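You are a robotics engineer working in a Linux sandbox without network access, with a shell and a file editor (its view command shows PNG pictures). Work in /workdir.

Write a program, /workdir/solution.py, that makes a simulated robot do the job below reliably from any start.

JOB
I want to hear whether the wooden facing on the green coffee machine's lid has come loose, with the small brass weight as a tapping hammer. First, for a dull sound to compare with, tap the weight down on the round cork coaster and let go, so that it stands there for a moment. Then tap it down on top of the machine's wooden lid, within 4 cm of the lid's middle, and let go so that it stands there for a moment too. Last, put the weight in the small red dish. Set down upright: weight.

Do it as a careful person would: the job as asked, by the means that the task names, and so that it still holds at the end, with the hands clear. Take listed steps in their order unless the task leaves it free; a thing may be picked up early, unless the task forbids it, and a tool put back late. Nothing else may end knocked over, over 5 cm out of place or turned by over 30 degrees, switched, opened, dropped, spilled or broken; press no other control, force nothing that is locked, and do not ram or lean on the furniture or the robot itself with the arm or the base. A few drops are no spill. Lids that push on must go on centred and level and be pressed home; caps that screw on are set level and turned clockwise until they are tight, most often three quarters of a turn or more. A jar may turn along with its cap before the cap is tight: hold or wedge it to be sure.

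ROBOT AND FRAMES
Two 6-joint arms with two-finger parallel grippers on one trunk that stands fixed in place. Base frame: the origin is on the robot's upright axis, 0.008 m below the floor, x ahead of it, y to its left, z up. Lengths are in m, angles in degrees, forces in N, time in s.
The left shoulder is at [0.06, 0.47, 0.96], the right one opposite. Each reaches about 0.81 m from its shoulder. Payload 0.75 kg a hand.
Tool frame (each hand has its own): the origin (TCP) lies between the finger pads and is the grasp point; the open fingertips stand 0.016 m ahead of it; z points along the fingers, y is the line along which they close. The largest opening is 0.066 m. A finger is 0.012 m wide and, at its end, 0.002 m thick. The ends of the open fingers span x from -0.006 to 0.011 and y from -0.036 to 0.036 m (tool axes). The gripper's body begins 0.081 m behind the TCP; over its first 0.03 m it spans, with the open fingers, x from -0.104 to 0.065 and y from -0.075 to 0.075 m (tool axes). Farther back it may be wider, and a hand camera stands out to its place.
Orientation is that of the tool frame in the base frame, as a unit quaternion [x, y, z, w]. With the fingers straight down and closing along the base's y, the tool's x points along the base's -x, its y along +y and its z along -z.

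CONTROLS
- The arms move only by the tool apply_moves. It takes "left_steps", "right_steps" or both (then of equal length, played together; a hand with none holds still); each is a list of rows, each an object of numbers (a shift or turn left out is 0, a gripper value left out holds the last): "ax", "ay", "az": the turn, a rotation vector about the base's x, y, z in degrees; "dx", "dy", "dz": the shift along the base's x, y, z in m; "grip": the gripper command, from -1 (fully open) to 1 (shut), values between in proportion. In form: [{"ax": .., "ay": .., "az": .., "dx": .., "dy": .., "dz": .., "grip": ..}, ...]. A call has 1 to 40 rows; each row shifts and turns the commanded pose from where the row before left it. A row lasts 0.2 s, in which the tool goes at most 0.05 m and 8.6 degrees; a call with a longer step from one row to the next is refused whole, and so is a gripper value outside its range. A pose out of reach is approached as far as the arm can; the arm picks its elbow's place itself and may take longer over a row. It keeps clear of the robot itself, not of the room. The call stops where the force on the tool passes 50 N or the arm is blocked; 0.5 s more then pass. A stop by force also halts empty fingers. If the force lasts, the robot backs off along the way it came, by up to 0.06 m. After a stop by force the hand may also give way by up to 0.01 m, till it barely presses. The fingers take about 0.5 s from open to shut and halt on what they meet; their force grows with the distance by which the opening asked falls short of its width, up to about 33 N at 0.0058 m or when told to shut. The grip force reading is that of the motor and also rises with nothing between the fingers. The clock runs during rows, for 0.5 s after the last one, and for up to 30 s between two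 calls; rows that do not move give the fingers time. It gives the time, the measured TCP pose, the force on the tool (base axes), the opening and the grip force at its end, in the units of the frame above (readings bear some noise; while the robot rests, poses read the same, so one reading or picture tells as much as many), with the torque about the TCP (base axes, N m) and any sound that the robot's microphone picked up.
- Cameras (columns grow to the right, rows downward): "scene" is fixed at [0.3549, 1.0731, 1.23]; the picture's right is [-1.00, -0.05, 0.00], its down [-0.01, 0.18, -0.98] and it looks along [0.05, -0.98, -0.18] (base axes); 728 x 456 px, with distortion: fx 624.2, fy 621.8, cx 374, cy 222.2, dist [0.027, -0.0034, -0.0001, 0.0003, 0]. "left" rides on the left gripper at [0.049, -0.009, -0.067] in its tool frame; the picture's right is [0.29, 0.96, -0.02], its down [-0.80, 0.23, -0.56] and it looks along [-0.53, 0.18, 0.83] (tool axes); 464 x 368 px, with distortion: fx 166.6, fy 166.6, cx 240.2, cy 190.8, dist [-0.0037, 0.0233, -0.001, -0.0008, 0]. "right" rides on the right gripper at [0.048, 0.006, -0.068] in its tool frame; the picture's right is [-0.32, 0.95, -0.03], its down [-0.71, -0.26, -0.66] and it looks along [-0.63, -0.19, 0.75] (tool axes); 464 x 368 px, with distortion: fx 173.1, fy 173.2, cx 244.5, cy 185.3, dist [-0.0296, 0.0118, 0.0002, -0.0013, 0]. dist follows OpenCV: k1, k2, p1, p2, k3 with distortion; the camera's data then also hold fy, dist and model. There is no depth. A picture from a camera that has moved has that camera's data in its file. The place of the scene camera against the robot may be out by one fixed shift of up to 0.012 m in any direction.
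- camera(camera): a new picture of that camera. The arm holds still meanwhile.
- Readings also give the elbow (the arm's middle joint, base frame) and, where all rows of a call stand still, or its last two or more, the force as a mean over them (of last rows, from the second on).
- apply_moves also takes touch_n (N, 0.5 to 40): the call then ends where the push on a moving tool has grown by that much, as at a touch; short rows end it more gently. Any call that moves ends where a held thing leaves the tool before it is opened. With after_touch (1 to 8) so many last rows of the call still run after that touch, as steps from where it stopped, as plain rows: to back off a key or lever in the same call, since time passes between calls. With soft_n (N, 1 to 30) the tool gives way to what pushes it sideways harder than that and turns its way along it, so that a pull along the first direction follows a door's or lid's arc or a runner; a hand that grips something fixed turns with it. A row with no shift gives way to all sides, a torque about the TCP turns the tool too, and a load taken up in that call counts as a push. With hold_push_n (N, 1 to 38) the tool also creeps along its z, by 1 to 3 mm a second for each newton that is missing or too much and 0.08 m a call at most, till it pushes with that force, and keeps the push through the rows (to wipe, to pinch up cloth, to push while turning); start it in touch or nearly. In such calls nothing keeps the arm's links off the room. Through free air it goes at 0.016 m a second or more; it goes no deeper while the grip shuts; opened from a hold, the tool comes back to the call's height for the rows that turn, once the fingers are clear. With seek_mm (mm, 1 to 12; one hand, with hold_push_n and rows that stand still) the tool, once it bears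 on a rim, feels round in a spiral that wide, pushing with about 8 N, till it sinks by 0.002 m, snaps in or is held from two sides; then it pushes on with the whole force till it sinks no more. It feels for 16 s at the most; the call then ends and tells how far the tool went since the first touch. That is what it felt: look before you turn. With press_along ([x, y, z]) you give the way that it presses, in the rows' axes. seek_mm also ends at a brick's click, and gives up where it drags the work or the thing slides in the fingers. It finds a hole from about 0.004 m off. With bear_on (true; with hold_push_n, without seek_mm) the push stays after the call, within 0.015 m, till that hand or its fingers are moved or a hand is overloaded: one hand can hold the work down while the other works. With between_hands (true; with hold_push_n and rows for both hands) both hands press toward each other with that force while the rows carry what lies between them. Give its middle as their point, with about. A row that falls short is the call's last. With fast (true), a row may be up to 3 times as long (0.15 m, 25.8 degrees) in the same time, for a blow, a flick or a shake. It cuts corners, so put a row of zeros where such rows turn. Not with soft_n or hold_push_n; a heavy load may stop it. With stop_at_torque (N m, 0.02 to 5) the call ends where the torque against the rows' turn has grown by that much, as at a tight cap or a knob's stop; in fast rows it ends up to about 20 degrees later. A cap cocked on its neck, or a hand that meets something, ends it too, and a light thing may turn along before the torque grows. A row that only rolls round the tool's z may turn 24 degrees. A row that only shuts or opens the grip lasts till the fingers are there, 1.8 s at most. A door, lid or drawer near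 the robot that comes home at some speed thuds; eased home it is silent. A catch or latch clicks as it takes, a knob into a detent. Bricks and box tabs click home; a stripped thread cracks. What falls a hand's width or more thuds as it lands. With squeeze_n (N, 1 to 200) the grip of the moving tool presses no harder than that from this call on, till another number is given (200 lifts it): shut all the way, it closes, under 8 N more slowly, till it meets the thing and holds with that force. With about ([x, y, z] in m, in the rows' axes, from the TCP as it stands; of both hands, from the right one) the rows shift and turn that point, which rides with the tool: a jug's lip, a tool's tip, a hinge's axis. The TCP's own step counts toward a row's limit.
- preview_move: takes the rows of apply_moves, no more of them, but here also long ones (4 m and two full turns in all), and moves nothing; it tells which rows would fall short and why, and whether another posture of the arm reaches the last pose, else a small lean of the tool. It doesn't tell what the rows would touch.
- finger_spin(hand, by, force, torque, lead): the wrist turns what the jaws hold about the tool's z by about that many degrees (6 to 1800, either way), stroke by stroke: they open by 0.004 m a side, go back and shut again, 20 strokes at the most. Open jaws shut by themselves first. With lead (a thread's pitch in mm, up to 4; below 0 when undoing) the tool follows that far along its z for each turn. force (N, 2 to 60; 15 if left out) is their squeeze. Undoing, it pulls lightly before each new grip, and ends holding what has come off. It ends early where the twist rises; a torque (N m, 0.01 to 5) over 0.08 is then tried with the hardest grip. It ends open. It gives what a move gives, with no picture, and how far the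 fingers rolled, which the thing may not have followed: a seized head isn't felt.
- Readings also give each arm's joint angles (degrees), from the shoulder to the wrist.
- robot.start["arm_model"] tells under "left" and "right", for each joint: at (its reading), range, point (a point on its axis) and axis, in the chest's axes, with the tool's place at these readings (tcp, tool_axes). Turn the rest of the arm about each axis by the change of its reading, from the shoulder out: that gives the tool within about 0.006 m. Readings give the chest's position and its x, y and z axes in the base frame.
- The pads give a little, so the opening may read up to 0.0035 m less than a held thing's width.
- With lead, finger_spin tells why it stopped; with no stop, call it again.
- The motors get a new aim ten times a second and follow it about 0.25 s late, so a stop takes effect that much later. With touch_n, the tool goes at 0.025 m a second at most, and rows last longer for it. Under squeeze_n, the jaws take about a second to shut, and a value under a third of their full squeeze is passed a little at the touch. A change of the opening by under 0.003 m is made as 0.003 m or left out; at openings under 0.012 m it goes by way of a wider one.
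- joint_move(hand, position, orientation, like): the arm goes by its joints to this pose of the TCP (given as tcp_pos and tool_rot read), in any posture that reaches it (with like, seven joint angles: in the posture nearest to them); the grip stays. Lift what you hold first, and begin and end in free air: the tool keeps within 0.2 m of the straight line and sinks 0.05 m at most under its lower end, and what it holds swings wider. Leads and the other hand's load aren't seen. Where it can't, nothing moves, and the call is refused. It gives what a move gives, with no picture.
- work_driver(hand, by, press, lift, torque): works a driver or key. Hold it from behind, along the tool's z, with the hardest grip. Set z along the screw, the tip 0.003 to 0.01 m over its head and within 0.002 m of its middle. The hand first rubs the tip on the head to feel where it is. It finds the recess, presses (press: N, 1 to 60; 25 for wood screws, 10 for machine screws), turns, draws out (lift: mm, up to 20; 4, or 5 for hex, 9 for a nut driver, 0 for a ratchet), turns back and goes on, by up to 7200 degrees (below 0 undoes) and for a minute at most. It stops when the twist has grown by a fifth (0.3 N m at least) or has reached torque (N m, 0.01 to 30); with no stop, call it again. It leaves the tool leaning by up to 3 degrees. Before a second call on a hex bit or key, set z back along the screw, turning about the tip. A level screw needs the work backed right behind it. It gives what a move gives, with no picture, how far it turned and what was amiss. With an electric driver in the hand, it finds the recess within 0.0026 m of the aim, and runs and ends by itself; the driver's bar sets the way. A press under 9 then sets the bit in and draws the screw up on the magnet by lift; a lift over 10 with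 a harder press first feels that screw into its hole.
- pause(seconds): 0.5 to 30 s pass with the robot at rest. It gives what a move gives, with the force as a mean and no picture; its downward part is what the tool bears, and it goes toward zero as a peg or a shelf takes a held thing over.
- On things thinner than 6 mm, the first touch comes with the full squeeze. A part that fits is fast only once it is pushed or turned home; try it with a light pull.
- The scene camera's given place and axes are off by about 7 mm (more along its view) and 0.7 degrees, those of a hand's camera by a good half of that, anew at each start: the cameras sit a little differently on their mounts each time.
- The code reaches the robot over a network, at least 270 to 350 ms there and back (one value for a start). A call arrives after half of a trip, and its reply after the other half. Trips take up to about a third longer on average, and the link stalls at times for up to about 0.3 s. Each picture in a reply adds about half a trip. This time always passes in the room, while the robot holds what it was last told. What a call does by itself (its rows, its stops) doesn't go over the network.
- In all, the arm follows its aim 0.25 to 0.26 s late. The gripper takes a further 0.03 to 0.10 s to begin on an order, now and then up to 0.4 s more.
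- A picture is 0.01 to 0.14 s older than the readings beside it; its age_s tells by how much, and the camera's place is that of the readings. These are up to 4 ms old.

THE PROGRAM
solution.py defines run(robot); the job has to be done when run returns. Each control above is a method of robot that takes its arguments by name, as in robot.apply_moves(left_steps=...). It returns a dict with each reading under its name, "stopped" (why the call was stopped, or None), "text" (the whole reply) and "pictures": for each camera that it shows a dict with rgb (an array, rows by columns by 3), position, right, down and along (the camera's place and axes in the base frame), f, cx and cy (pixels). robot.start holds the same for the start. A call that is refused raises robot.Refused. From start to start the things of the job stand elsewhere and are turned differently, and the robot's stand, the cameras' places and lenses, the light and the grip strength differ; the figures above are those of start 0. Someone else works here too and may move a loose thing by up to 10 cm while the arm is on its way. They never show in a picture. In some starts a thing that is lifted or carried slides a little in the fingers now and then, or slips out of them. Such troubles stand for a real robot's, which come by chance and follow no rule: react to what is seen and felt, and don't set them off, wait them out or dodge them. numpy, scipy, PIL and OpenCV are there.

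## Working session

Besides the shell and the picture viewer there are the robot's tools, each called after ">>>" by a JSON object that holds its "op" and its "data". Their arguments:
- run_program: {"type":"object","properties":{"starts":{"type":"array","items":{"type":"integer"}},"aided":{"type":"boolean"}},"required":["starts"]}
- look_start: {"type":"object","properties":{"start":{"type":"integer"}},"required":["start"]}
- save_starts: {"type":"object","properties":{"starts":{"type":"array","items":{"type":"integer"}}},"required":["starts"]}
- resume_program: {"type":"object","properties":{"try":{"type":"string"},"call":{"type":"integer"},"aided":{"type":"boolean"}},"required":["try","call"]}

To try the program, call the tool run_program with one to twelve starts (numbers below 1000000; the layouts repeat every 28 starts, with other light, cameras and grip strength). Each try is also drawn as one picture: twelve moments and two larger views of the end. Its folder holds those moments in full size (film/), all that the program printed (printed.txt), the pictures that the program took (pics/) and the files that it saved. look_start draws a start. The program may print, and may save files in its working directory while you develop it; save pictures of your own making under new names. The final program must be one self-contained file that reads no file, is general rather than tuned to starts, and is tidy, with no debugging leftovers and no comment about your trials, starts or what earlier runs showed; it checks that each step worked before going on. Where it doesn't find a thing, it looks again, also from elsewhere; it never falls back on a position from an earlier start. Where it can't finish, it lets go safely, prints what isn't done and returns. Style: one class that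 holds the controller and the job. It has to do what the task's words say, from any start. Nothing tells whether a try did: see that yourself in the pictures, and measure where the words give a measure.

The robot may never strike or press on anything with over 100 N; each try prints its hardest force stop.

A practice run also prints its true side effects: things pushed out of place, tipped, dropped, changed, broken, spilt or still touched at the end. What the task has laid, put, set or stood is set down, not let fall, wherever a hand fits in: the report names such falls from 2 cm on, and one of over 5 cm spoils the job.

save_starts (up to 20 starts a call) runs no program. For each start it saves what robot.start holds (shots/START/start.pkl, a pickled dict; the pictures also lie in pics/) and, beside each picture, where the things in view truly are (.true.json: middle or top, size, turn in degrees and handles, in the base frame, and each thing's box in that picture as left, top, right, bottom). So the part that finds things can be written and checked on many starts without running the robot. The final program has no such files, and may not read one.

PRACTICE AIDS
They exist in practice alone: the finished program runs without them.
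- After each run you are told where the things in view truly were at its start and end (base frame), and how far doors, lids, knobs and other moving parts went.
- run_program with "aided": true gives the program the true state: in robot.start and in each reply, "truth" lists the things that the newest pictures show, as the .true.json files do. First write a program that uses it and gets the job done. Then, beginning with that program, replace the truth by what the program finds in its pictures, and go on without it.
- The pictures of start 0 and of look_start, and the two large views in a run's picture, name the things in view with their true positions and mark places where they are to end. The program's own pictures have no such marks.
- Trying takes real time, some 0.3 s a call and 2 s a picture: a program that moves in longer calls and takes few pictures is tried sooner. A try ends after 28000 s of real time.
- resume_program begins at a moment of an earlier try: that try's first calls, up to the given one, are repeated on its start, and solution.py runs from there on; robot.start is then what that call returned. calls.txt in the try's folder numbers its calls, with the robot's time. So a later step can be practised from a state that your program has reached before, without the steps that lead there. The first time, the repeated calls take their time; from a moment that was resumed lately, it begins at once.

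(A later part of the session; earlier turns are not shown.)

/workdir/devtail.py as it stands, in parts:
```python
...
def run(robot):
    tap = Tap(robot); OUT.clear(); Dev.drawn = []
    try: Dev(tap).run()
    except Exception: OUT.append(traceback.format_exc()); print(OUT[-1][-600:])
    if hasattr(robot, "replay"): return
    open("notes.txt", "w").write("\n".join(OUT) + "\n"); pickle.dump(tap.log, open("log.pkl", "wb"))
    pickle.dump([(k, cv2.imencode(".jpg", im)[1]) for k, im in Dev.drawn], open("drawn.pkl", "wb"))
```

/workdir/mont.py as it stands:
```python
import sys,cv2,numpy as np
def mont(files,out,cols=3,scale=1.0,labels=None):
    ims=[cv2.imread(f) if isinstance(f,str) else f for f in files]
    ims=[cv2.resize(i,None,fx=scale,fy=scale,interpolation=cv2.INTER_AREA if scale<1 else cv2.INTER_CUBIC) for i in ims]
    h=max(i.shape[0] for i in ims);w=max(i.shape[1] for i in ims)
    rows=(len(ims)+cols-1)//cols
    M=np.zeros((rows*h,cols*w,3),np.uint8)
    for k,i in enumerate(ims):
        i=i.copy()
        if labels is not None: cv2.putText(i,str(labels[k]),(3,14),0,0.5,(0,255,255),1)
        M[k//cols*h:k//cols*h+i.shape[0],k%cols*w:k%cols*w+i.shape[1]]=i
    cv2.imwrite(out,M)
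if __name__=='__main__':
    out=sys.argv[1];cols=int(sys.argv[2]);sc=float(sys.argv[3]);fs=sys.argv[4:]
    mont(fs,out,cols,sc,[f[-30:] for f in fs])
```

>>> {"op": "run_program", "data": {"starts": [0,4,7], "aided": true}}

```text
start 0: the program ran to its end; ended at 401 s after 252 calls; force stops 2, the hardest at 53 N; side effects: none; picture: runs/006_start0/film.png
truly, at the start (base frame, m): hundred gram weight middle [0.428, 0.042, 0.806], turned 12.0 degrees; cork coaster middle [0.319, -0.041, 0.794], turned 158.0 degrees; coffee machine middle [0.611, -0.037, 0.904], turned -97.0 degrees; garlic dish middle [0.432, 0.181, 0.807], turned 147.0 degrees; pantry door latch bolt middle [0.293, -0.782, 0.983], slid to -0.0 (shut 0.0, open 0.012); capsule lid middle [0.547, -0.03, 1.02], turned to -0.0 degrees (shut 0.0, open 85.0); pantry door handle middle [0.36, -0.815, 0.983], turned to -0.0 degrees (shut 0.0, open 38.0); kettle lid middle [0.57, -0.208, 0.997], turned to -0.0 degrees (shut 0.0, open 82.0); coffee machine power button middle [0.654, -0.014, 1.02], slid to -0.0 (shut 0.0, open 0.003)
truly, at the end (base frame, m): hundred gram weight middle [0.442, 0.171, 0.813], turned 28.0 degrees; cork coaster middle [0.321, -0.039, 0.794], turned 158.0 degrees; coffee machine middle [0.611, -0.037, 0.904], turned -97.0 degrees; garlic dish middle [0.441, 0.172, 0.807], turned 151.0 degrees; pantry door latch bolt middle [0.293, -0.782, 0.983], slid to -0.0 (shut 0.0, open 0.012); pantry door handle middle [0.36, -0.815, 0.983], turned to -0.0 degrees (shut 0.0, open 38.0); kettle lid middle [0.57, -0.208, 0.997], turned to -0.0 degrees (shut 0.0, open 82.0)
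truly, parts that move: pantry door latch bolt slides from 0 (shut) to 12 (open) mm: -0 at the start, -0 to -0 on the way, -0 at the end; capsule lid turns from 0 (shut) to 85 (open) degrees: -0 at the start, -0 to -0 on the way, -0 at the end; pantry door handle turns from 0 (shut) to 38 (open) degrees: -0 at the start, -0 to -0 on the way, -0 at the end; kettle lid turns from 0 (shut) to 82 (open) degrees: -0 at the start, -0 to -0 on the way, -0 at the end; coffee machine power button slides from 0 (shut) to 3 (open) mm: -0 at the start, -0 to -0 on the way, -0 at the end; tap spout turns from 0 (shut) to 60 (open) degrees: 0 at the start, 0 to 0 on the way, 0 at the end; kettle switch turns from 0 (shut) to 14 (open) degrees: 0 at the start, 0 to 0 on the way, 0 at the end; coffee machine lungo button slides from 0 (shut) to 3 (open) mm: -0 at the start, -0 to -0 on the way, -0 at the end
The weight stood on the coaster.
The weight stood on the lid.
Not done: dish (the weight did not get to the dish).

start 4: the program ran to its end; ended at 262 s after 161 calls; force stops 6, the hardest at 63 N; side effects: weight tipped; picture: runs/006_start4/film.png
truly, at the start (base frame, m): hundred gram weight middle [0.307, -0.006, 0.805], turned -163.0 degrees; cork coaster middle [0.342, -0.11, 0.792], turned -128.0 degrees; coffee machine middle [0.615, 0.028, 0.903], turned -94.0 degrees; garlic dish middle [0.525, 0.214, 0.805], turned 87.0 degrees; pantry door latch bolt middle [0.337, -0.741, 0.983], slid to -0.0 (shut 0.0, open 0.012); capsule lid middle [0.55, 0.032, 1.021], turned to -0.0 degrees (shut 0.0, open 85.0); pantry door handle middle [0.406, -0.771, 0.983], turned to -0.0 degrees (shut 0.0, open 38.0); coffee machine power button middle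 [0.657, 0.054, 1.02], slid to -0.0 (shut 0.0, open 0.003); coffee machine espresso button middle [0.655, 0.025, 1.02], slid to -0.0 (shut 0.0, open 0.003); coffee machine lungo button middle [0.653, -0.004, 1.02], slid to -0.0 (shut 0.0, open 0.003)
truly, at the end (base frame, m): hundred gram weight middle [0.13, 0.114, 0.057], turned 70.0 degrees; cork coaster middle [0.332, -0.096, 0.792], turned -126.0 degrees; coffee machine middle [0.615, 0.028, 0.903], turned -94.0 degrees; garlic dish middle [0.525, 0.214, 0.805], turned 87.0 degrees; pantry door latch bolt middle [0.337, -0.741, 0.983], slid to -0.0 (shut 0.0, open 0.012); pantry door handle middle [0.406, -0.771, 0.983], turned to -0.0 degrees (shut 0.0, open 38.0)
truly, parts that move: pantry door latch bolt slides from 0 (shut) to 12 (open) mm: -0 at the start, -0 to -0 on the way, -0 at the end; capsule lid turns from 0 (shut) to 85 (open) degrees: -0 at the start, -0 to -0 on the way, -0 at the end; pantry door handle turns from 0 (shut) to 38 (open) degrees: -0 at the start, -0 to -0 on the way, -0 at the end; coffee machine power button slides from 0 (shut) to 3 (open) mm: -0 at the start, -0 to -0 on the way, -0 at the end; coffee machine espresso button slides from 0 (shut) to 3 (open) mm: -0 at the start, -0 to -0 on the way, -0 at the end; coffee machine lungo button slides from 0 (shut) to 3 (open) mm: -0 at the start, -0 to -0 on the way, -0 at the end; kettle lid turns from 0 (shut) to 82 (open) degrees: -0 at the start, -0 to -0 on the way, -0 at the end; kettle switch turns from 0 (shut) to 14 (open) degrees: 0 at the start, 0 to 0 on the way, 0 at the end
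The weight stood on the coaster.
Not done: lid, dish (the weight did not get to the lid).

start 7: the program ran to its end; ended at 378 s after 237 calls; force stops 2, the hardest at 52 N; side effects: weight tipped; garlic dish was pushed out of place; picture: runs/006_start7/film.png
truly, at the start (base frame, m): hundred gram weight middle [0.339, 0.024, 0.793], turned -55.0 degrees; cork coaster middle [0.338, -0.104, 0.78], turned -7.0 degrees; coffee machine middle [0.598, 0.017, 0.89], turned -88.0 degrees; garlic dish middle [0.368, 0.149, 0.793], turned 172.0 degrees; capsule lid middle [0.534, 0.015, 1.007], turned to -0.0 degrees (shut 0.0, open 85.0); kettle lid middle [0.597, -0.196, 0.983], turned to -0.0 degrees (shut 0.0, open 82.0); coffee machine lungo button middle [0.638, -0.011, 1.006], slid to -0.0 (shut 0.0, open 0.003); coffee machine espresso button middle [0.638, 0.018, 1.006], slid to -0.0 (shut 0.0, open 0.003); coffee machine power button middle [0.637, 0.046, 1.006], slid to -0.0 (shut 0.0, open 0.003); kettle switch middle [0.527, -0.126, 0.812], turned to 0.0 degrees (shut 0.0, open 14.0); dishwasher start button middle [0.246, 0.124, 0.723], slid to -0.0 (shut 0.0, open 0.003); dishwasher programme dial middle [0.237, 0.17, 0.722], turned to 0.0 degrees (shut 0.0, open 120.0)
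truly, at the end (base frame, m): hundred gram weight middle [0.35, 0.099, 0.795], turned -64.0 degrees; cork coaster middle [0.34, -0.099, 0.78], turned -7.0 degrees; coffee machine middle [0.598, 0.017, 0.89], turned -88.0 degrees; garlic dish middle [0.359, 0.088, 0.793], turned -154.0 degrees; pantry door latch bolt middle [0.347, -0.783, 0.969], slid to -0.0 (shut 0.0, open 0.012); pantry door handle middle [0.415, -0.812, 0.969], turned to -0.0 degrees (shut 0.0, open 38.0); kettle lid middle [0.597, -0.196, 0.983], turned to -0.0 degrees (shut 0.0, open 82.0)
truly, parts that move: capsule lid turns from 0 (shut) to 85 (open) degrees: -0 at the start, -0 to -0 on the way, -0 at the end; kettle lid turns from 0 (shut) to 82 (open) degrees: -0 at the start, -0 to -0 on the way, -0 at the end; coffee machine lungo button slides from 0 (shut) to 3 (open) mm: -0 at the start, -0 to -0 on the way, -0 at the end; coffee machine espresso button slides from 0 (shut) to 3 (open) mm: -0 at the start, -0 to -0 on the way, -0 at the end; coffee machine power button slides from 0 (shut) to 3 (open) mm: -0 at the start, -0 to -0 on the way, -0 at the end; kettle switch turns from 0 (shut) to 14 (open) degrees: 0 at the start, 0 to 0 on the way, 0 at the end; dishwasher start button slides from 0 (shut) to 3 (open) mm: -0 at the start, -0 to -0 on the way, -0 at the end; dishwasher programme dial turns from 0 (shut) to 120 (open) degrees: 0 at the start, 0 to 0 on the way, 0 at the end
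The weight stood on the coaster.
The weight stood on the lid.
Not done: dish (the weight did not get to the dish).
```

```bash
cd /workdir && cut -c1-260 runs/006_start0/notes.txt
```

```text
cut: runs/006_start0/notes.txt: No such file or directory
```

View /workdir/runs/006_start0/film.png

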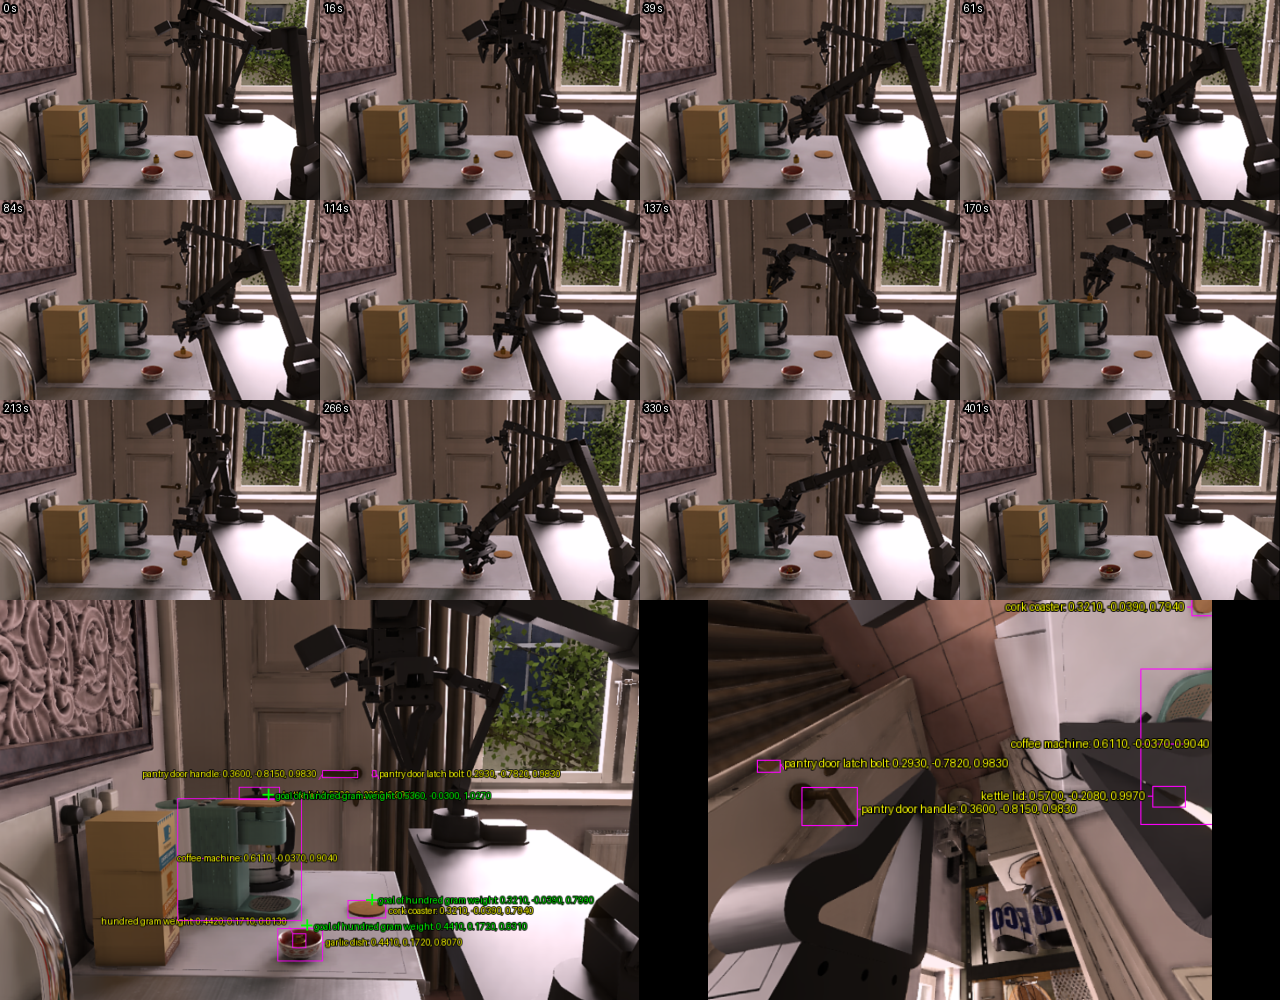

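```bash
cd /workdir && ls -la runs/006_start0 runs/006_start0/* | head -40; ls runs/004_start4; cat runs/006_start0/printed.txt; head -30 runs/006_start0/calls.txt
```

```text
-rw-r--r-- 1 agent agent    5453 Jan  1  1970 runs/006_start0/calls.txt
-rw-r--r-- 1 agent agent 1626214 Jan  1  1970 runs/006_start0/film.png
-rw-r--r-- 1 agent agent     115 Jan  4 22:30 runs/006_start0/printed.txt
-rw-r--r-- 1 agent agent   44455 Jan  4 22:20 runs/006_start0/solution.py

runs/006_start0:
total 1664
drwxr-xr-x  4 agent agent    4096 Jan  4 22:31 .
drwxr-xr-x 11 agent agent    4096 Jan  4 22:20 ..
-rw-r--r--  1 agent agent    5453 Jan  1  1970 calls.txt
drwxr-xr-x  2 agent agent    4096 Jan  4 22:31 film
-rw-r--r--  1 agent agent 1626214 Jan  1  1970 film.png
drwxr-xr-x  2 agent agent    4096 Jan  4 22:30 pics
-rw-r--r--  1 agent agent     115 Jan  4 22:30 printed.txt
-rw-r--r--  1 agent agent   44455 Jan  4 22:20 solution.py

runs/006_start0/film:
total 3496
drwxr-xr-x 2 agent agent   4096 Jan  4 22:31 .
drwxr-xr-x 4 agent agent   4096 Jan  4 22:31 ..
-rw-r--r-- 1 agent agent 295469 Jan  1  1970 00_0s.png
-rw-r--r-- 1 agent agent 292300 Jan  1  1970 01_16s.png
-rw-r--r-- 1 agent agent 296382 Jan  1  1970 02_39s.png
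-rw-r--r-- 1 agent agent 293474 Jan  1  1970 03_61s.png
-rw-r--r-- 1 agent agent 294232 Jan  1  1970 04_84s.png
-rw-r--r-- 1 agent agent 294619 Jan  1  1970 05_114s.png
-rw-r--r-- 1 agent agent 293512 Jan  1  1970 06_137s.png
-rw-r--r-- 1 agent agent 294370 Jan  1  1970 07_170s.png
-rw-r--r-- 1 agent agent 295414 Jan  1  1970 08_213s.png
-rw-r--r-- 1 agent agent 299548 Jan  1  1970 09_266s.png
-rw-r--r-- 1 agent agent 298540 Jan  1  1970 10_330s.png
-rw-r--r-- 1 agent agent 300343 Jan  1  1970 11_401s.png

runs/006_start0/pics:
total 19124
drwxr-xr-x 2 agent agent   4096 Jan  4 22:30 .
drwxr-xr-x 4 agent agent   4096 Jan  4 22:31 ..
-rw-r--r-- 1 agent agent    276 Jan  1  1970 000_left.json
-rw-r--r-- 1 agent agent 259461 Jan  1  1970 000_left.png
-rw-r--r-- 1 agent agent    279 Jan  1  1970 000_right.json
calls.txt
film
film.png
log.pkl
pics
printed.txt
solution.py
The weight stood on the coaster.
The weight stood on the lid.
Not done: dish (the weight did not get to the dish).
1 0.2 s camera
2 1.5 s joint_move
3 4.7 s apply_moves
4 5.8 s joint_move
5 9.2 s apply_moves
6 10.5 s pause
7 10.8 s camera
8 12.8 s apply_moves
9 15.0 s apply_moves
10 16.3 s pause
11 16.6 s camera
12 21.8 s apply_moves
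13 25.3 s apply_moves
14 26.6 s pause
15 26.9 s camera
16 28.8 s apply_moves
17 30.8 s apply_moves
18 32.1 s pause
19 32.5 s camera
20 35.6 s apply_moves
21 38.9 s apply_moves
22 39.2 s camera
23 41.5 s apply_moves
24 41.8 s camera
25 43.8 s apply_moves
26 44.1 s camera
27 46.2 s apply_moves
28 46.5 s camera
29 48.3 s apply_moves
30 49.8 s apply_moves
```

```bash
cd /workdir && sed -i 's/if hasattr(robot, "replay"): return/if "replay" in robot.start: return/' devtail.py && cat src.py devtail.py > solution.py && ls runs/006_start0/pics/*.png | wc -l && python3 mont.py tmp/a.png 6 0.7 $(ls runs/006_start0/pics/*.png | sed -n 9,38p); nproc
```

```text
75
2
```

View /workdir/tmp/a.png

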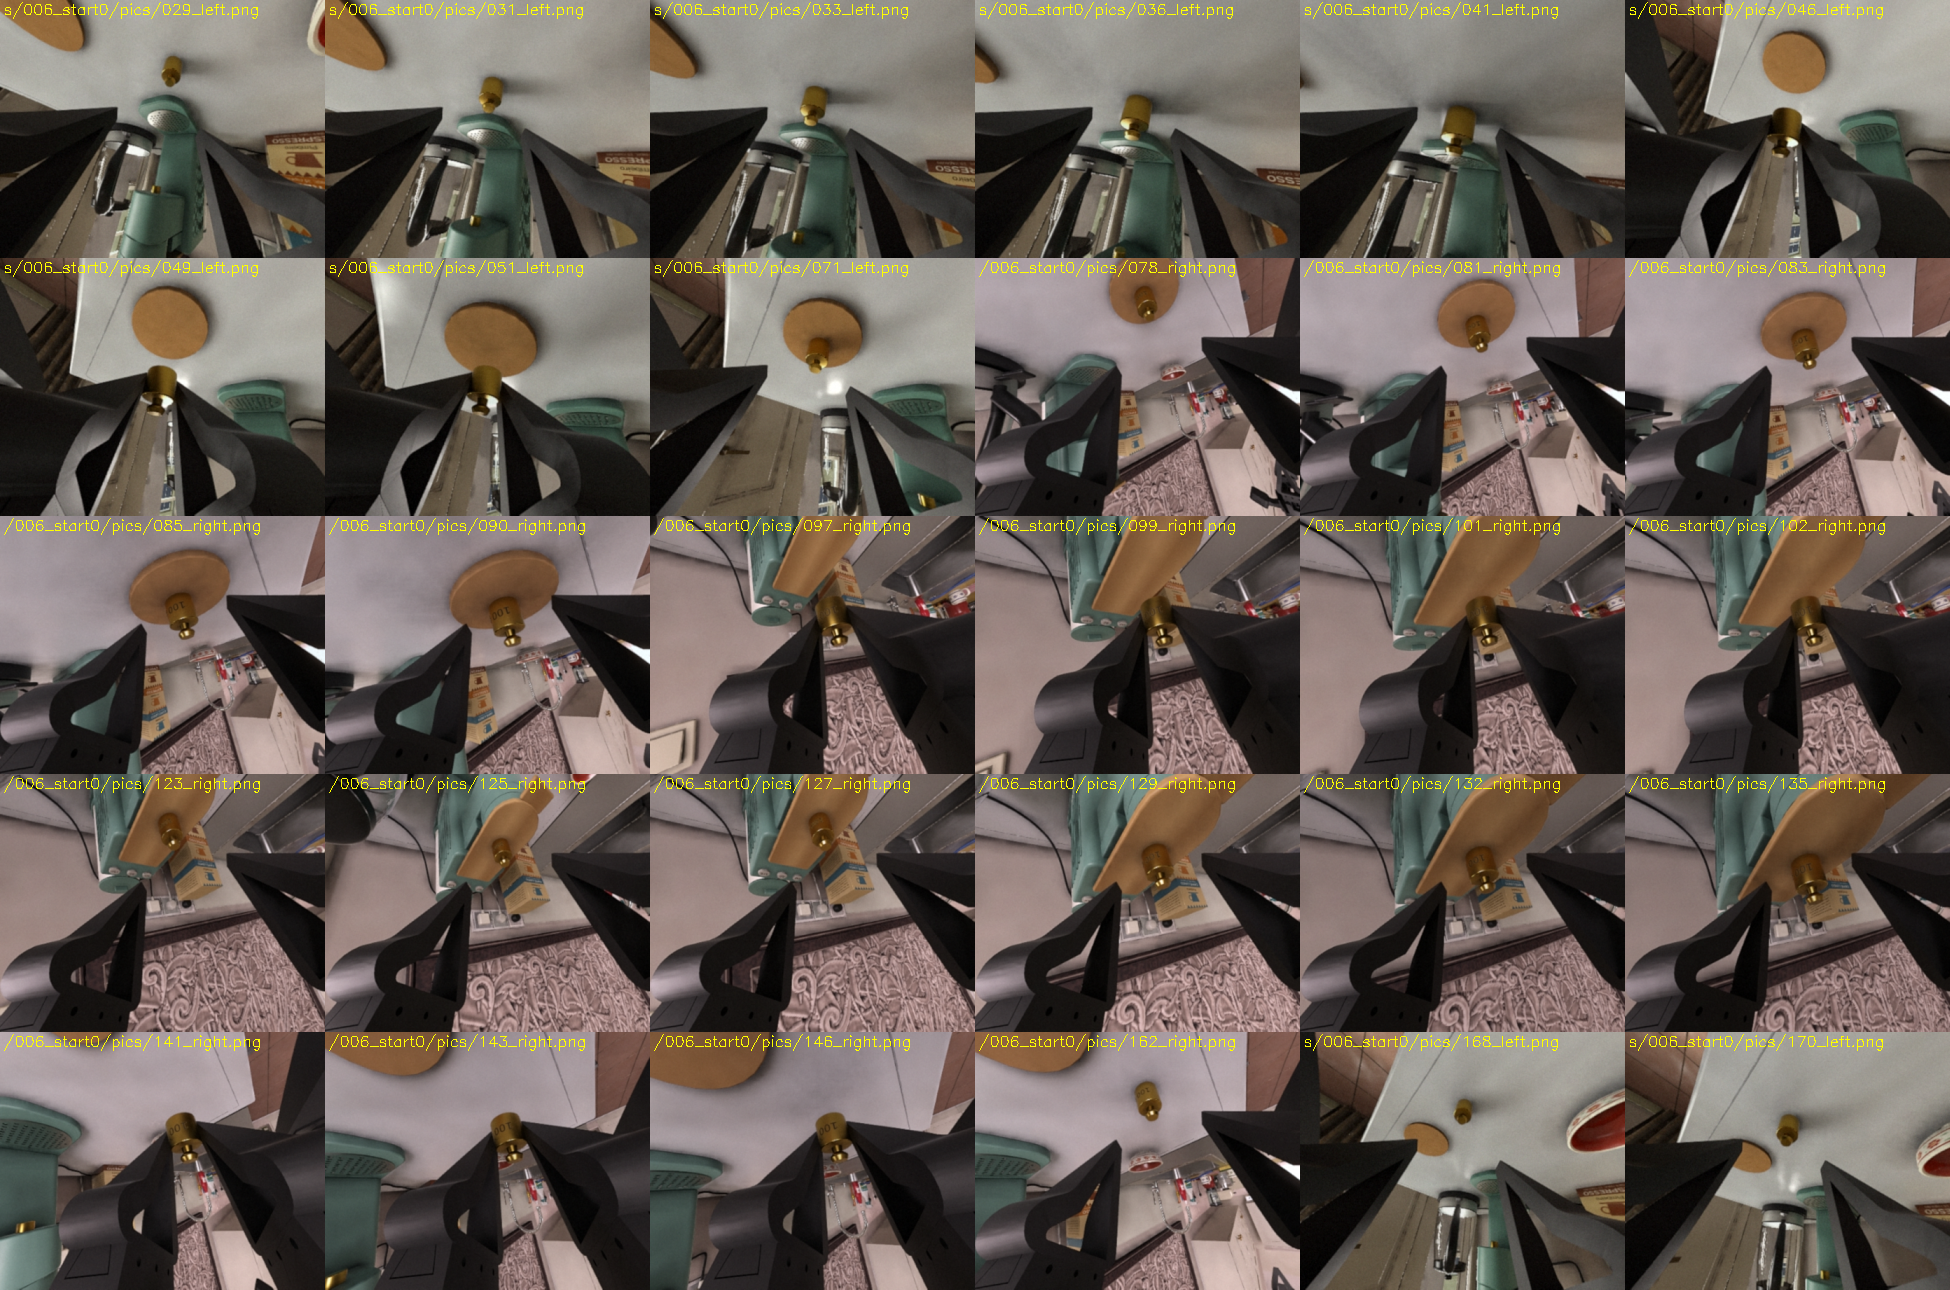

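>>> {"op": "run_program", "data": {"starts": [0,4,7], "aided": true}}

```text
start 0: the program ran to its end; ended at 399 s after 249 calls; force stops 2, the hardest at 50 N; side effects: none; picture: runs/007_start0/film.png
truly, at the start (base frame, m): hundred gram weight middle [0.428, 0.042, 0.806], turned 12.0 degrees; cork coaster middle [0.319, -0.041, 0.794], turned 158.0 degrees; coffee machine middle [0.611, -0.037, 0.904], turned -97.0 degrees; garlic dish middle [0.432, 0.181, 0.807], turned 147.0 degrees; pantry door latch bolt middle [0.293, -0.782, 0.983], slid to -0.0 (shut 0.0, open 0.012); capsule lid middle [0.547, -0.03, 1.02], turned to -0.0 degrees (shut 0.0, open 85.0); pantry door handle middle [0.36, -0.815, 0.983], turned to -0.0 degrees (shut 0.0, open 38.0); kettle lid middle [0.57, -0.208, 0.997], turned to -0.0 degrees (shut 0.0, open 82.0); coffee machine power button middle [0.654, -0.014, 1.02], slid to -0.0 (shut 0.0, open 0.003)
truly, at the end (base frame, m): hundred gram weight middle [0.464, 0.159, 0.813], turned 32.0 degrees; cork coaster middle [0.319, -0.04, 0.794], turned 159.0 degrees; coffee machine middle [0.611, -0.037, 0.904], turned -97.0 degrees; garlic dish middle [0.462, 0.16, 0.807], turned 158.0 degrees; pantry door latch bolt middle [0.293, -0.782, 0.983], slid to -0.0 (shut 0.0, open 0.012); pantry door handle middle [0.36, -0.815, 0.983], turned to -0.0 degrees (shut 0.0, open 38.0); kettle lid middle [0.57, -0.208, 0.997], turned to -0.0 degrees (shut 0.0, open 82.0)
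truly, parts that move: pantry door latch bolt slides from 0 (shut) to 12 (open) mm: -0 at the start, -0 to -0 on the way, -0 at the end; capsule lid turns from 0 (shut) to 85 (open) degrees: -0 at the start, -0 to -0 on the way, -0 at the end; pantry door handle turns from 0 (shut) to 38 (open) degrees: -0 at the start, -0 to -0 on the way, -0 at the end; kettle lid turns from 0 (shut) to 82 (open) degrees: -0 at the start, -0 to -0 on the way, -0 at the end; coffee machine power button slides from 0 (shut) to 3 (open) mm: -0 at the start, -0 to -0 on the way, -0 at the end; tap spout turns from 0 (shut) to 60 (open) degrees: 0 at the start, 0 to 0 on the way, 0 at the end; kettle switch turns from 0 (shut) to 14 (open) degrees: 0 at the start, 0 to 0 on the way, 0 at the end; coffee machine lungo button slides from 0 (shut) to 3 (open) mm: -0 at the start, -0 to -0 on the way, -0 at the end
The weight stood on the coaster.
The weight stood on the lid.
Not done: dish (the weight did not get to the dish).

start 4: the program ran to its end; ended at 280 s after 177 calls; force stops 0; side effects: none; picture: runs/007_start4/film.png
truly, at the start (base frame, m): hundred gram weight middle [0.307, -0.006, 0.805], turned -163.0 degrees; cork coaster middle [0.342, -0.11, 0.792], turned -128.0 degrees; coffee machine middle [0.615, 0.028, 0.903], turned -94.0 degrees; garlic dish middle [0.525, 0.214, 0.805], turned 87.0 degrees; pantry door latch bolt middle [0.337, -0.741, 0.983], slid to -0.0 (shut 0.0, open 0.012); capsule lid middle [0.55, 0.032, 1.021], turned to -0.0 degrees (shut 0.0, open 85.0); pantry door handle middle [0.406, -0.771, 0.983], turned to -0.0 degrees (shut 0.0, open 38.0); coffee machine power button middle [0.657, 0.054, 1.02], slid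 to -0.0 (shut 0.0, open 0.003); coffee machine espresso button middle [0.655, 0.025, 1.02], slid to -0.0 (shut 0.0, open 0.003); coffee machine lungo button middle [0.653, -0.004, 1.02], slid to -0.0 (shut 0.0, open 0.003)
truly, at the end (base frame, m): hundred gram weight middle [0.517, 0.213, 0.811], turned -112.0 degrees; cork coaster middle [0.339, -0.107, 0.792], turned -128.0 degrees; coffee machine middle [0.615, 0.028, 0.903], turned -94.0 degrees; garlic dish middle [0.524, 0.211, 0.805], turned 86.0 degrees; pantry door latch bolt middle [0.337, -0.741, 0.983], slid to -0.0 (shut 0.0, open 0.012); pantry door handle middle [0.406, -0.771, 0.983], turned to -0.0 degrees (shut 0.0, open 38.0)
truly, parts that move: pantry door latch bolt slides from 0 (shut) to 12 (open) mm: -0 at the start, -0 to -0 on the way, -0 at the end; capsule lid turns from 0 (shut) to 85 (open) degrees: -0 at the start, -0 to -0 on the way, -0 at the end; pantry door handle turns from 0 (shut) to 38 (open) degrees: -0 at the start, -0 to -0 on the way, -0 at the end; coffee machine power button slides from 0 (shut) to 3 (open) mm: -0 at the start, -0 to -0 on the way, -0 at the end; coffee machine espresso button slides from 0 (shut) to 3 (open) mm: -0 at the start, -0 to -0 on the way, -0 at the end; coffee machine lungo button slides from 0 (shut) to 3 (open) mm: -0 at the start, -0 to -0 on the way, -0 at the end; kettle lid turns from 0 (shut) to 82 (open) degrees: -0 at the start, -0 to -0 on the way, -0 at the end; kettle switch turns from 0 (shut) to 14 (open) degrees: 0 at the start, 0 to 0 on the way, 0 at the end
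The weight stood on the coaster.
The weight stood on the lid.
The weight stood on the dish.

start 7: the program ran to its end; ended at 406 s after 254 calls; force stops 2, the hardest at 51 N; side effects: none; picture: runs/007_start7/film.png
truly, at the start (base frame, m): hundred gram weight middle [0.339, 0.024, 0.793], turned -55.0 degrees; cork coaster middle [0.338, -0.104, 0.78], turned -7.0 degrees; coffee machine middle [0.598, 0.017, 0.89], turned -88.0 degrees; garlic dish middle [0.368, 0.149, 0.793], turned 172.0 degrees; capsule lid middle [0.534, 0.015, 1.007], turned to -0.0 degrees (shut 0.0, open 85.0); kettle lid middle [0.597, -0.196, 0.983], turned to -0.0 degrees (shut 0.0, open 82.0); coffee machine lungo button middle [0.638, -0.011, 1.006], slid to -0.0 (shut 0.0, open 0.003); coffee machine espresso button middle [0.638, 0.018, 1.006], slid to -0.0 (shut 0.0, open 0.003); coffee machine power button middle [0.637, 0.046, 1.006], slid to -0.0 (shut 0.0, open 0.003); kettle switch middle [0.527, -0.126, 0.812], turned to 0.0 degrees (shut 0.0, open 14.0); dishwasher start button middle [0.246, 0.124, 0.723], slid to -0.0 (shut 0.0, open 0.003); dishwasher programme dial middle [0.237, 0.17, 0.722], turned to 0.0 degrees (shut 0.0, open 120.0)
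truly, at the end (base frame, m): hundred gram weight middle [0.38, 0.109, 0.799], turned -52.0 degrees; cork coaster middle [0.338, -0.102, 0.78], turned -7.0 degrees; coffee machine middle [0.598, 0.017, 0.89], turned -88.0 degrees; garlic dish middle [0.379, 0.104, 0.793], turned 173.0 degrees; pantry door latch bolt middle [0.347, -0.783, 0.969], slid to -0.0 (shut 0.0, open 0.012); pantry door handle middle [0.415, -0.812, 0.969], turned to -0.0 degrees (shut 0.0, open 38.0); kettle lid middle [0.597, -0.196, 0.983], turned to -0.0 degrees (shut 0.0, open 82.0)
truly, parts that move: capsule lid turns from 0 (shut) to 85 (open) degrees: -0 at the start, -0 to -0 on the way, -0 at the end; kettle lid turns from 0 (shut) to 82 (open) degrees: -0 at the start, -0 to -0 on the way, -0 at the end; coffee machine lungo button slides from 0 (shut) to 3 (open) mm: -0 at the start, -0 to -0 on the way, -0 at the end; coffee machine espresso button slides from 0 (shut) to 3 (open) mm: -0 at the start, -0 to -0 on the way, -0 at the end; coffee machine power button slides from 0 (shut) to 3 (open) mm: -0 at the start, -0 to -0 on the way, -0 at the end; kettle switch turns from 0 (shut) to 14 (open) degrees: 0 at the start, 0 to 0 on the way, 0 at the end; dishwasher start button slides from 0 (shut) to 3 (open) mm: -0 at the start, -0 to -0 on the way, -0 at the end; dishwasher programme dial turns from 0 (shut) to 120 (open) degrees: 0 at the start, 0 to 0 on the way, 0 at the end
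The weight stood on the coaster.
The weight stood on the lid.
Not done: dish (the weight did not get to the dish).
```

```bash
cd /workdir; cut -c1-220 runs/007_start4/notes.txt
```

```text
#1 scene c:0.98 (Mn36 s0 r0.0 e-0.2) d:1.00 (Mn36 s0 r0.1 e0.1) w:0.33 (Mn27 s1 r0.1 e-0.5) | c[-5.8 -0.3  4.1] d[-9.2  2.9  4.1] w[-6.3  2.7  4.1]
#11 right c:0.92 (n36 s1 r0.1 e-0.2) d:0.70 (n36 s1 r0.1 e-0.4) l:0.65 (Mn30 s1 r0.2 e-0.1) w:0.61 (n25 s3 r0.2 e-0.4) | c[ 5.8 -3.4 -4.9] d[-0.   0.2 -4.9] l[24.7  6.8 -8.5] w[ 3.7 -3.  -5. ]
#11 right d:0.85 (n36 s1 r0.2 e-0.3) l:0.71 (n30 s12 r0.3 e-0.1) | d[-3.3  7.8  7.8] l[6.8 8.3 3.2]
#20 left c:0.95 (n29 s1 r0.1 e-0.3) d:0.95 (n36 s2 r0.1 e0.2) l:0.96 (n31 s5 r0.4 e0.3) w:0.66 (n22 s1 r0.2 e-0.3) | c[5.4 8.  5.9] d[-4.1  6.   5.9] l[3.5 6.6 1.8] w[3.6 5.2 5.8]
#20 left c:0.99 (n36 s2 r0.1 e-0.1) d:1.00 (n36 s1 r0.1 e0.2) l:1.00 (n37 s4 r0.3 e0.3) w:0.81 (n26 s1 r0.1 e-0.3) | c[4.8 7.5 4.9] d[-4.1  4.7  4.9] l[2.6 5.9 0.7] w[3.3 4.3 4.8]
#20 PLAN coaster left [22.] [ 346.8 -102.5  799.4] t 33.9 k 0.986 ([0.307, -0.006, 0.805], 0.789, 0)
#23 left c:0.99 (n36 s5 r0.1 e-0.4) w:0.81 (n32 s3 r0.2 e-0.2) | c[ 5.3 -1.8  0.3] w[ 3.6 -3.9  0.2]
#25 left c:1.00 (n36 s0 r0.1 e-0.2) w:0.84 (n34 s1 r0.2 e-0.2) | c[ 5.6 -2.8  0.5] w[ 3.9 -4.8  0.4]
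#27 left c:1.00 (n36 s0 r0.0 e-0.1) w:0.82 (n35 s1 r0.3 e-0.4) | c[ 6.  -3.4  0.1] w[ 4.3 -5.2  0. ]
#29 left c:0.99 (n32 s0 r0.1 e-0.0) w:0.74 (n35 s1 r0.3 e-0.2) | c[ 6.2 -3.2 -0.8] w[ 4.5 -4.9 -0.9]
#30 pinch [-1.4  0.  -4.1] F [-6.5, 12.7, 3.3] 0.066 ([0.307, -0.006, 0.805], 0.789, 0)
#31 pinch [-1.9  1.5 -3.2] F [-0.6, 3.3, 7.3] 0.066 ([0.307, -0.006, 0.805], 0.789, 0)
#32 pinch [-2.   1.8 -3.2] F [2.6, -2.5, 9.2] 0.066 ([0.307, -0.006, 0.805], 0.789, 0)
#33 pinch [-1.8  1.6 -3. ] F [3.4, -4.4, 11.0] 0.066 ([0.307, -0.006, 0.805], 0.789, 0)
#34 pinch [-1.6  1.4 -3. ] F [3.2, -1.3, 9.8] 0.066 ([0.307, -0.006, 0.805], 0.789, 0)
#35 left c:0.99 (n29 s0 r0.1 e0.0) w:0.71 (n33 s2 r0.2 e-0.4) | c[ 6.7 -3.1 -2.3] w[ 5.  -4.6 -2.5]
#40 left c:1.00 (n36 s1 r0.1 e0.1) | c[ 7.7 -3.6 -3.3]
#42 left c:1.00 (n29 s0 r0.1 e0.0) | c[ 7.8 -3.7 -3.4]
#44 left c:1.00 (n29 s0 r0.1 e-0.0) | c[ 8.  -3.9 -3.4]
#44 down [-1.5  2.3 23.7] F [-6.1, 13.6, 2.8] 0.0208 ([0.34, -0.107, 0.833], 0.817, 1)
#45 down [-0.8  2.1 20.8] F [-12.1, 28.0, -1.2] 0.0208 ([0.341, -0.107, 0.83], 0.814, 2)
#46 down [-1.   2.5 17.8] F [-9.7, 21.7, 1.7] 0.0208 ([0.34, -0.107, 0.828], 0.812, 1)
#47 down [-0.5  1.5 14.5] F [-10.8, 25.4, 1.9] 0.0208 ([0.341, -0.108, 0.824], 0.808, 2)
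#48 down [ 0.4 -1.4 14. ] F [2.3, -4.4, 4.8] 0.0208 ([0.342, -0.111, 0.824], 0.807, 2)
#49 down [-1.7  2.7  6.2] F [-12.8, 28.4, 0.3] 0.0208 ([0.34, -0.107, 0.816], 0.8, 2)
#50 down [ 0.5 -1.7  4. ] F [-5.5, 9.3, 2.6] 0.0208 ([0.342, -0.111, 0.814], 0.798, 2)
#51 down [ 0.3 -0.8  0.6] F [-2.3, 4.2, 3.1] 0.0208 ([0.342, -0.11, 0.81], 0.794, 1)
#52 down [ 0.3 -0.8  0.6] F [-7.3, 14.8, 5.7] 0.0208 ([0.342, -0.11, 0.81], 0.795, 1)
#53 down [ 1.3 -2.3  0.8] F [7.0, -15.3, 9.2] 0.0206 ([0.342, -0.112, 0.81], 0.795, 1)
#54 down [ 1.2 -2.3  0.6] F [-3.2, 5.1, 8.0] 0.0206 ([0.342, -0.112, 0.81], 0.795, 0)
#60 left c:1.00 (n32 s5 r0.2 e-0.2) w:0.69 (n34 s0 r0.3 e-0.2) | c[ 6.9 -4.9 -3.5] w[ 7.2 -4.4 -4. ]
#60 PLAN lid left [36.] [ 548.6   32.5 1021.3] t 96.4 k 1.000 ([0.342, -0.111, 0.81], 0.795, 0)
#63 left c:1.00 (n33 s3 r0.1 e0.0) w:0.71 (n34 s0 r0.4 e-0.1) | c[ 6.4 -4.6 -2.6] w[ 6.6 -4.1 -3. ]
#65 left c:1.00 (n32 s1 r0.2 e-0.0) w:0.72 (n35 s0 r0.3 e-0.1) | c[ 6.3 -4.5 -2.2] w[ 6.5 -4.  -2.5]
#67 left c:1.00 (n31 s1 r0.1 e-0.2) w:0.72 (n36 s0 r0.4 e-0.1) | c[ 6.4 -4.6 -2. ] w[ 6.5 -4.1 -2.3]
#69 left c:1.00 (n31 s0 r0.1 e-0.2) w:0.66 (n36 s0 r0.5 e-0.3) | c[ 6.5 -4.7 -1.8] w[ 6.6 -4.3 -2.2]
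#70 pinch [-0.8  1.4 -4.9] F [-9.7, 21.4, 3.3] 0.0658 ([0.342, -0.111, 0.81], 0.795, 0)
#71 pinch [-1.2  2.1 -3.2] F [0.5, 0.3, 4.9] 0.0658 ([0.342, -0.111, 0.81], 0.795, 0)
#72 pinch [-0.8  1.4 -1.8] F [3.1, -8.7, 4.9] 0.0658 ([0.342, -0.111, 0.81], 0.795, 0)
#73 pinch [-0.7  1.5 -1.7] F [3.3, -4.0, 4.0] 0.0658 ([0.342, -0.111, 0.81], 0.795, 0)
#74 pinch [-0.6  1.3 -1.5] F [2.4, -3.9, 3.6] 0.0658 ([0.342, -0.11, 0.81], 0.794, 0)
#75 left c:0.99 (n28 s0 r0.2 e-0.2) w:0.67 (n42 s1 r0.6 e-0.4) | c[ 6.6 -4.7 -1.8] w[ 6.6 -5.1 -1. ]
#80 left c:0.22 d:-0.00 l:1.00 (n26 s2 r0.3 e0.1) | l[ 7.7  0.4 -2.7]
#82 left c:-0.05 d:-0.08 l:1.00 (n34 s3 r0.6 e0.4) | l[ 7.6  0.2 -3. ]
#84 left c:0.09 d:-0.08 l:0.99 (n30 s2 r0.5 e0.4) | l[ 7.5  0.  -3.3]
#84 down [-5.1  6.1 21.5] F [27.8, -24.6, 10.2] 0.0185 ([0.534, 0.04, 1.061], 1.045, 1)
#85 down [-2.4  2.2 19.4] F [-17.7, 17.3, -12.1] 0.0185 ([0.537, 0.037, 1.059], 1.043, 1)
#86 down [-3.3  1.8 21. ] F [-14.8, 15.2, -9.6] 0.0185 ([0.536, 0.036, 1.06], 1.045, 1)
#87 down [-3.8  1.9 21.2] F [-0.7, 0.5, 2.8] 0.0185 ([0.535, 0.036, 1.061], 1.045, 0)
#88 down [-3.2  2.6 15.9] F [-23.3, 21.5, -12.7] 0.0185 ([0.536, 0.037, 1.055], 1.04, 1)
#89 down [-0.7  1.1  8.7] F [21.7, -21.1, 8.7] 0.0185 ([0.538, 0.035, 1.048], 1.033, 1)
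#90 down [ 1.1 -0.2  0.8] F [26.3, -25.7, 8.8] 0.0185 ([0.54, 0.034, 1.04], 1.025, 0)
#91 down [ 0.4 -0.   0.7] F [20.7, -18.8, 5.5] 0.0185 ([0.539, 0.034, 1.04], 1.025, 0)
#92 down [-0.2  0.6  0.6] F [2.8, -1.6, -3.3] 0.0185 ([0.539, 0.035, 1.04], 1.024, 0)
#93 down [-1.8  0.3  0.8] F [-22.4, 22.4, -11.2] 0.0185 ([0.538, 0.034, 1.04], 1.025, 0)
#99 left c:-0.03 d:-0.08 l:1.00 (n35 s1 r0.3 e0.4) w:0.76 (n35 s0 r0.4 e0.1) | l[ 7.9  0.1 -3.7] w[ 6.7 -1.  -2.5]
#99 PLAN counter left [36.] [310.   30.  785.6] t 156.7 k 1.002 ([0.537, 0.035, 1.04], 1.024, 0)
#101 left c:0.16 d:-0.08 l:1.00 (n37 s1 r0.2 e0.4) w:0.82 (n33 s2 r0.3 e-0.1) | l[ 7.9  0.  -3.8] w[ 6.4 -0.5 -2.3]
#103 left c:-0.07 d:-0.08 l:1.00 (n35 s1 r0.3 e0.4) w:0.77 (n35 s0 r0.5 e-0.0) | l[ 7.9  0.1 -4. ] w[ 6.1 -0.4 -2.2]
#105 left c:-0.07 d:-0.08 l:0.99 (n32 s1 r0.4 e0.4) w:0.76 (n37 s0 r0.6 e-0.2) | l[ 7.9  0.1 -4.2] w[ 6.2 -0.4 -2.5]
#107 left c:-0.01 l:0.96 w:0.77 (n42 s1 r0.6 e-0.3) | w[ 6.3 -0.4 -2.6]
#108 pinch [ 0.6 -1.9 -7.5] F [-21.4, 22.4, -10.9] 0.0655 ([0.537, 0.035, 1.04], 1.024, 0)
#109 pinch [ 0.7  0.1 -2.4] F [7.7, -7.2, 9.3] 0.0655 ([0.537, 0.035, 1.04], 1.024, 0)
#110 pinch [ 0.4  0.3 -2.4] F [-0.6, 0.1, 5.8] 0.0655 ([0.537, 0.035, 1.04], 1.024, 0)
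#111 pinch [-1.   1.4 -1.9] F [15.6, -15.3, 17.6] 0.0654 ([0.537, 0.035, 1.04], 1.024, 0)
#112 pinch [-0.7  1.2 -1.7] F [0.3, 0.5, 6.8] 0.0654 ([0.537, 0.035, 1.04], 1.024, 0)
#113 left c:0.15 l:0.88 w:0.85 (n43 s1 r0.6 e-0.4) | w[ 6.2 -0.3 -2.6]
#118 left c:0.97 (n18 s4 r0.2 e0.3) l:-0.10 | c[12.  -6.9 -4.4]
#120 left c:0.46 | 
#122 left c:0.35 | 
#122 down [-3.9  6.4 21.1] F [-5.8, 10.8, 4.4] 0.0182 ([0.295, 0.042, 0.823], 0.807, 4)
#123 down [-2.4  4.1 16.9] F [-5.4, 11.8, 4.9] 0.0182 ([0.296, 0.039, 0.819], 0.803, 4)
#124 down [-1.5  2.  13.5] F [-4.9, 11.2, 4.9] 0.0182 ([0.295, 0.037, 0.815], 0.799, 4)
#125 down [-1.1  1.  10.6] F [-5.2, 11.7, 4.3] 0.0182 ([0.294, 0.035, 0.812], 0.796, 4)
#126 down [ 0.8 -0.3  7.4] F [-5.0, 11.4, 4.1] 0.0182 ([0.295, 0.033, 0.809], 0.792, 4)
#127 down [-0.  -0.9  4.7] F [-4.0, 9.3, 5.0] 0.0182 ([0.294, 0.033, 0.806], 0.79, 4)
#128 down [ 0.8 -1.3  3.7] F [-4.0, 9.2, 7.2] 0.0182 ([0.295, 0.032, 0.805], 0.789, 4)
#129 down [ 0.8 -2.6  3.8] F [-0.3, 2.5, 7.5] 0.0182 ([0.295, 0.031, 0.805], 0.789, 4)
#130 down [ 0.  -3.8  3.6] F [1.1, -4.0, 9.1] 0.0182 ([0.296, 0.031, 0.805], 0.789, 3)
#136 left c:0.99 (n29 s0 r0.1 e-0.0) l:-0.03 w:0.81 (n35 s1 r0.4 e-0.0) | c[12.7 -6.7 -4.3] w[ 8.3 -7.  -4.2]
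#136 PLAN dish left [22.] [527.  212.3 790.6] t 214.8 k 1.007 ([0.297, 0.031, 0.805], 0.789, 0)
#138 left c:0.99 (n36 s3 r0.1 e0.2) w:0.86 (n30 s1 r0.3 e-0.3) | c[12.5 -6.8 -3.9] w[ 8.  -6.8 -3.5]
#140 left c:1.00 (n36 s0 r0.1 e0.1) w:0.82 (n35 s1 r0.2 e-0.2) | c[12.4 -6.9 -3.7] w[ 7.9 -6.8 -3.3]
#142 left c:0.99 (n36 s0 r0.1 e0.1) w:0.81 (n35 s0 r0.3 e-0.2) | c[12.5 -7.  -3.6] w[ 7.8 -6.8 -3.2]
#144 left c:0.98 (n36 s0 r0.1 e0.2) w:0.74 (n35 s0 r0.5 e-0.1) | c[12.5 -7.  -3.5] w[ 7.8 -6.9 -3.2]
#145 pinch [-0.8 -0.3 -3.9] F [-6.8, 14.1, 5.8] 0.0659 ([0.297, 0.031, 0.805], 0.789, 0)
#146 pinch [-1.1  0.4 -3.9] F [-2.6, 7.4, 10.9] 0.066 ([0.297, 0.031, 0.805], 0.789, 0)
#147 pinch [-1.6  1.8 -4. ] F [-0.6, 1.6, 14.4] 0.066 ([0.297, 0.031, 0.805], 0.789, 0)
#148 pinch [-1.7  2.  -3.9] F [-0.7, 2.4, 17.3] 0.066 ([0.297, 0.031, 0.805], 0.789, 0)
#149 pinch [-1.3  1.7 -3.7] F [0.1, 5.7, 16.0] 0.066 ([0.297, 0.031, 0.805], 0.789, 0)
#150 left c:0.96 (n34 s0 r0.1 e0.2) w:0.70 (n34 s0 r0.5 e-0.1) | c[12.4 -7.  -3.6] w[ 7.9 -6.9 -3.4]
#156 left d:0.99 (n28 s17 r0.2 e0.3) | d[ 1.9  2.1 -4.9]
#158 left d:1.00 (n26 s5 r0.1 e0.4) | d[ 1.8  2.7 -4.8]
#160 left d:0.48 | 
#161 left d:0.51 | 
#161 down [-5.   3.3 19.7] F [-5.8, 4.1, 3.7] 0.0172 ([0.513, 0.219, 0.83], 0.813, 5)
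#162 down [-2.1  1.4 14.6] F [-12.7, 8.6, 2.6] 0.0172 ([0.515, 0.217, 0.825], 0.808, 5)
#163 down [-0.6  0.5 11.2] F [-12.9, 8.3, 3.1] 0.0172 ([0.517, 0.216, 0.821], 0.805, 5)
#164 down [ 0.8 -0.4  7.2] F [-3.5, 3.4, 3.8] 0.0172 ([0.518, 0.216, 0.817], 0.801, 5)
#165 down [ 1.9 -0.8  3.4] F [2.6, -0.1, 5.0] 0.0172 ([0.519, 0.215, 0.813], 0.797, 4)
#166 down [ 2.  -1.3  1.9] F [2.1, -1.6, 5.8] 0.0172 ([0.519, 0.215, 0.812], 0.795, 4)
#167 down [ 1.9 -1.5  1.9] F [5.7, -3.8, 6.2] 0.0172 ([0.519, 0.215, 0.812], 0.795, 4)
#168 down [ 1.  -1.   1.1] F [2.3, -1.5, 8.8] 0.0172 ([0.518, 0.215, 0.811], 0.796, 0)
#169 down [ 0.9 -0.9  1. ] F [1.0, 0.3, 10.7] 0.0172 ([0.518, 0.215, 0.811], 0.796, 0)
#175 left d:0.99 (n35 s5 r0.2 e0.2) l:-0.08 w:0.87 (n25 s4 r0.6 e-0.7) | d[ 3.2  5.3 -4.9] w[ 8.3  3.5 -6.5]
```

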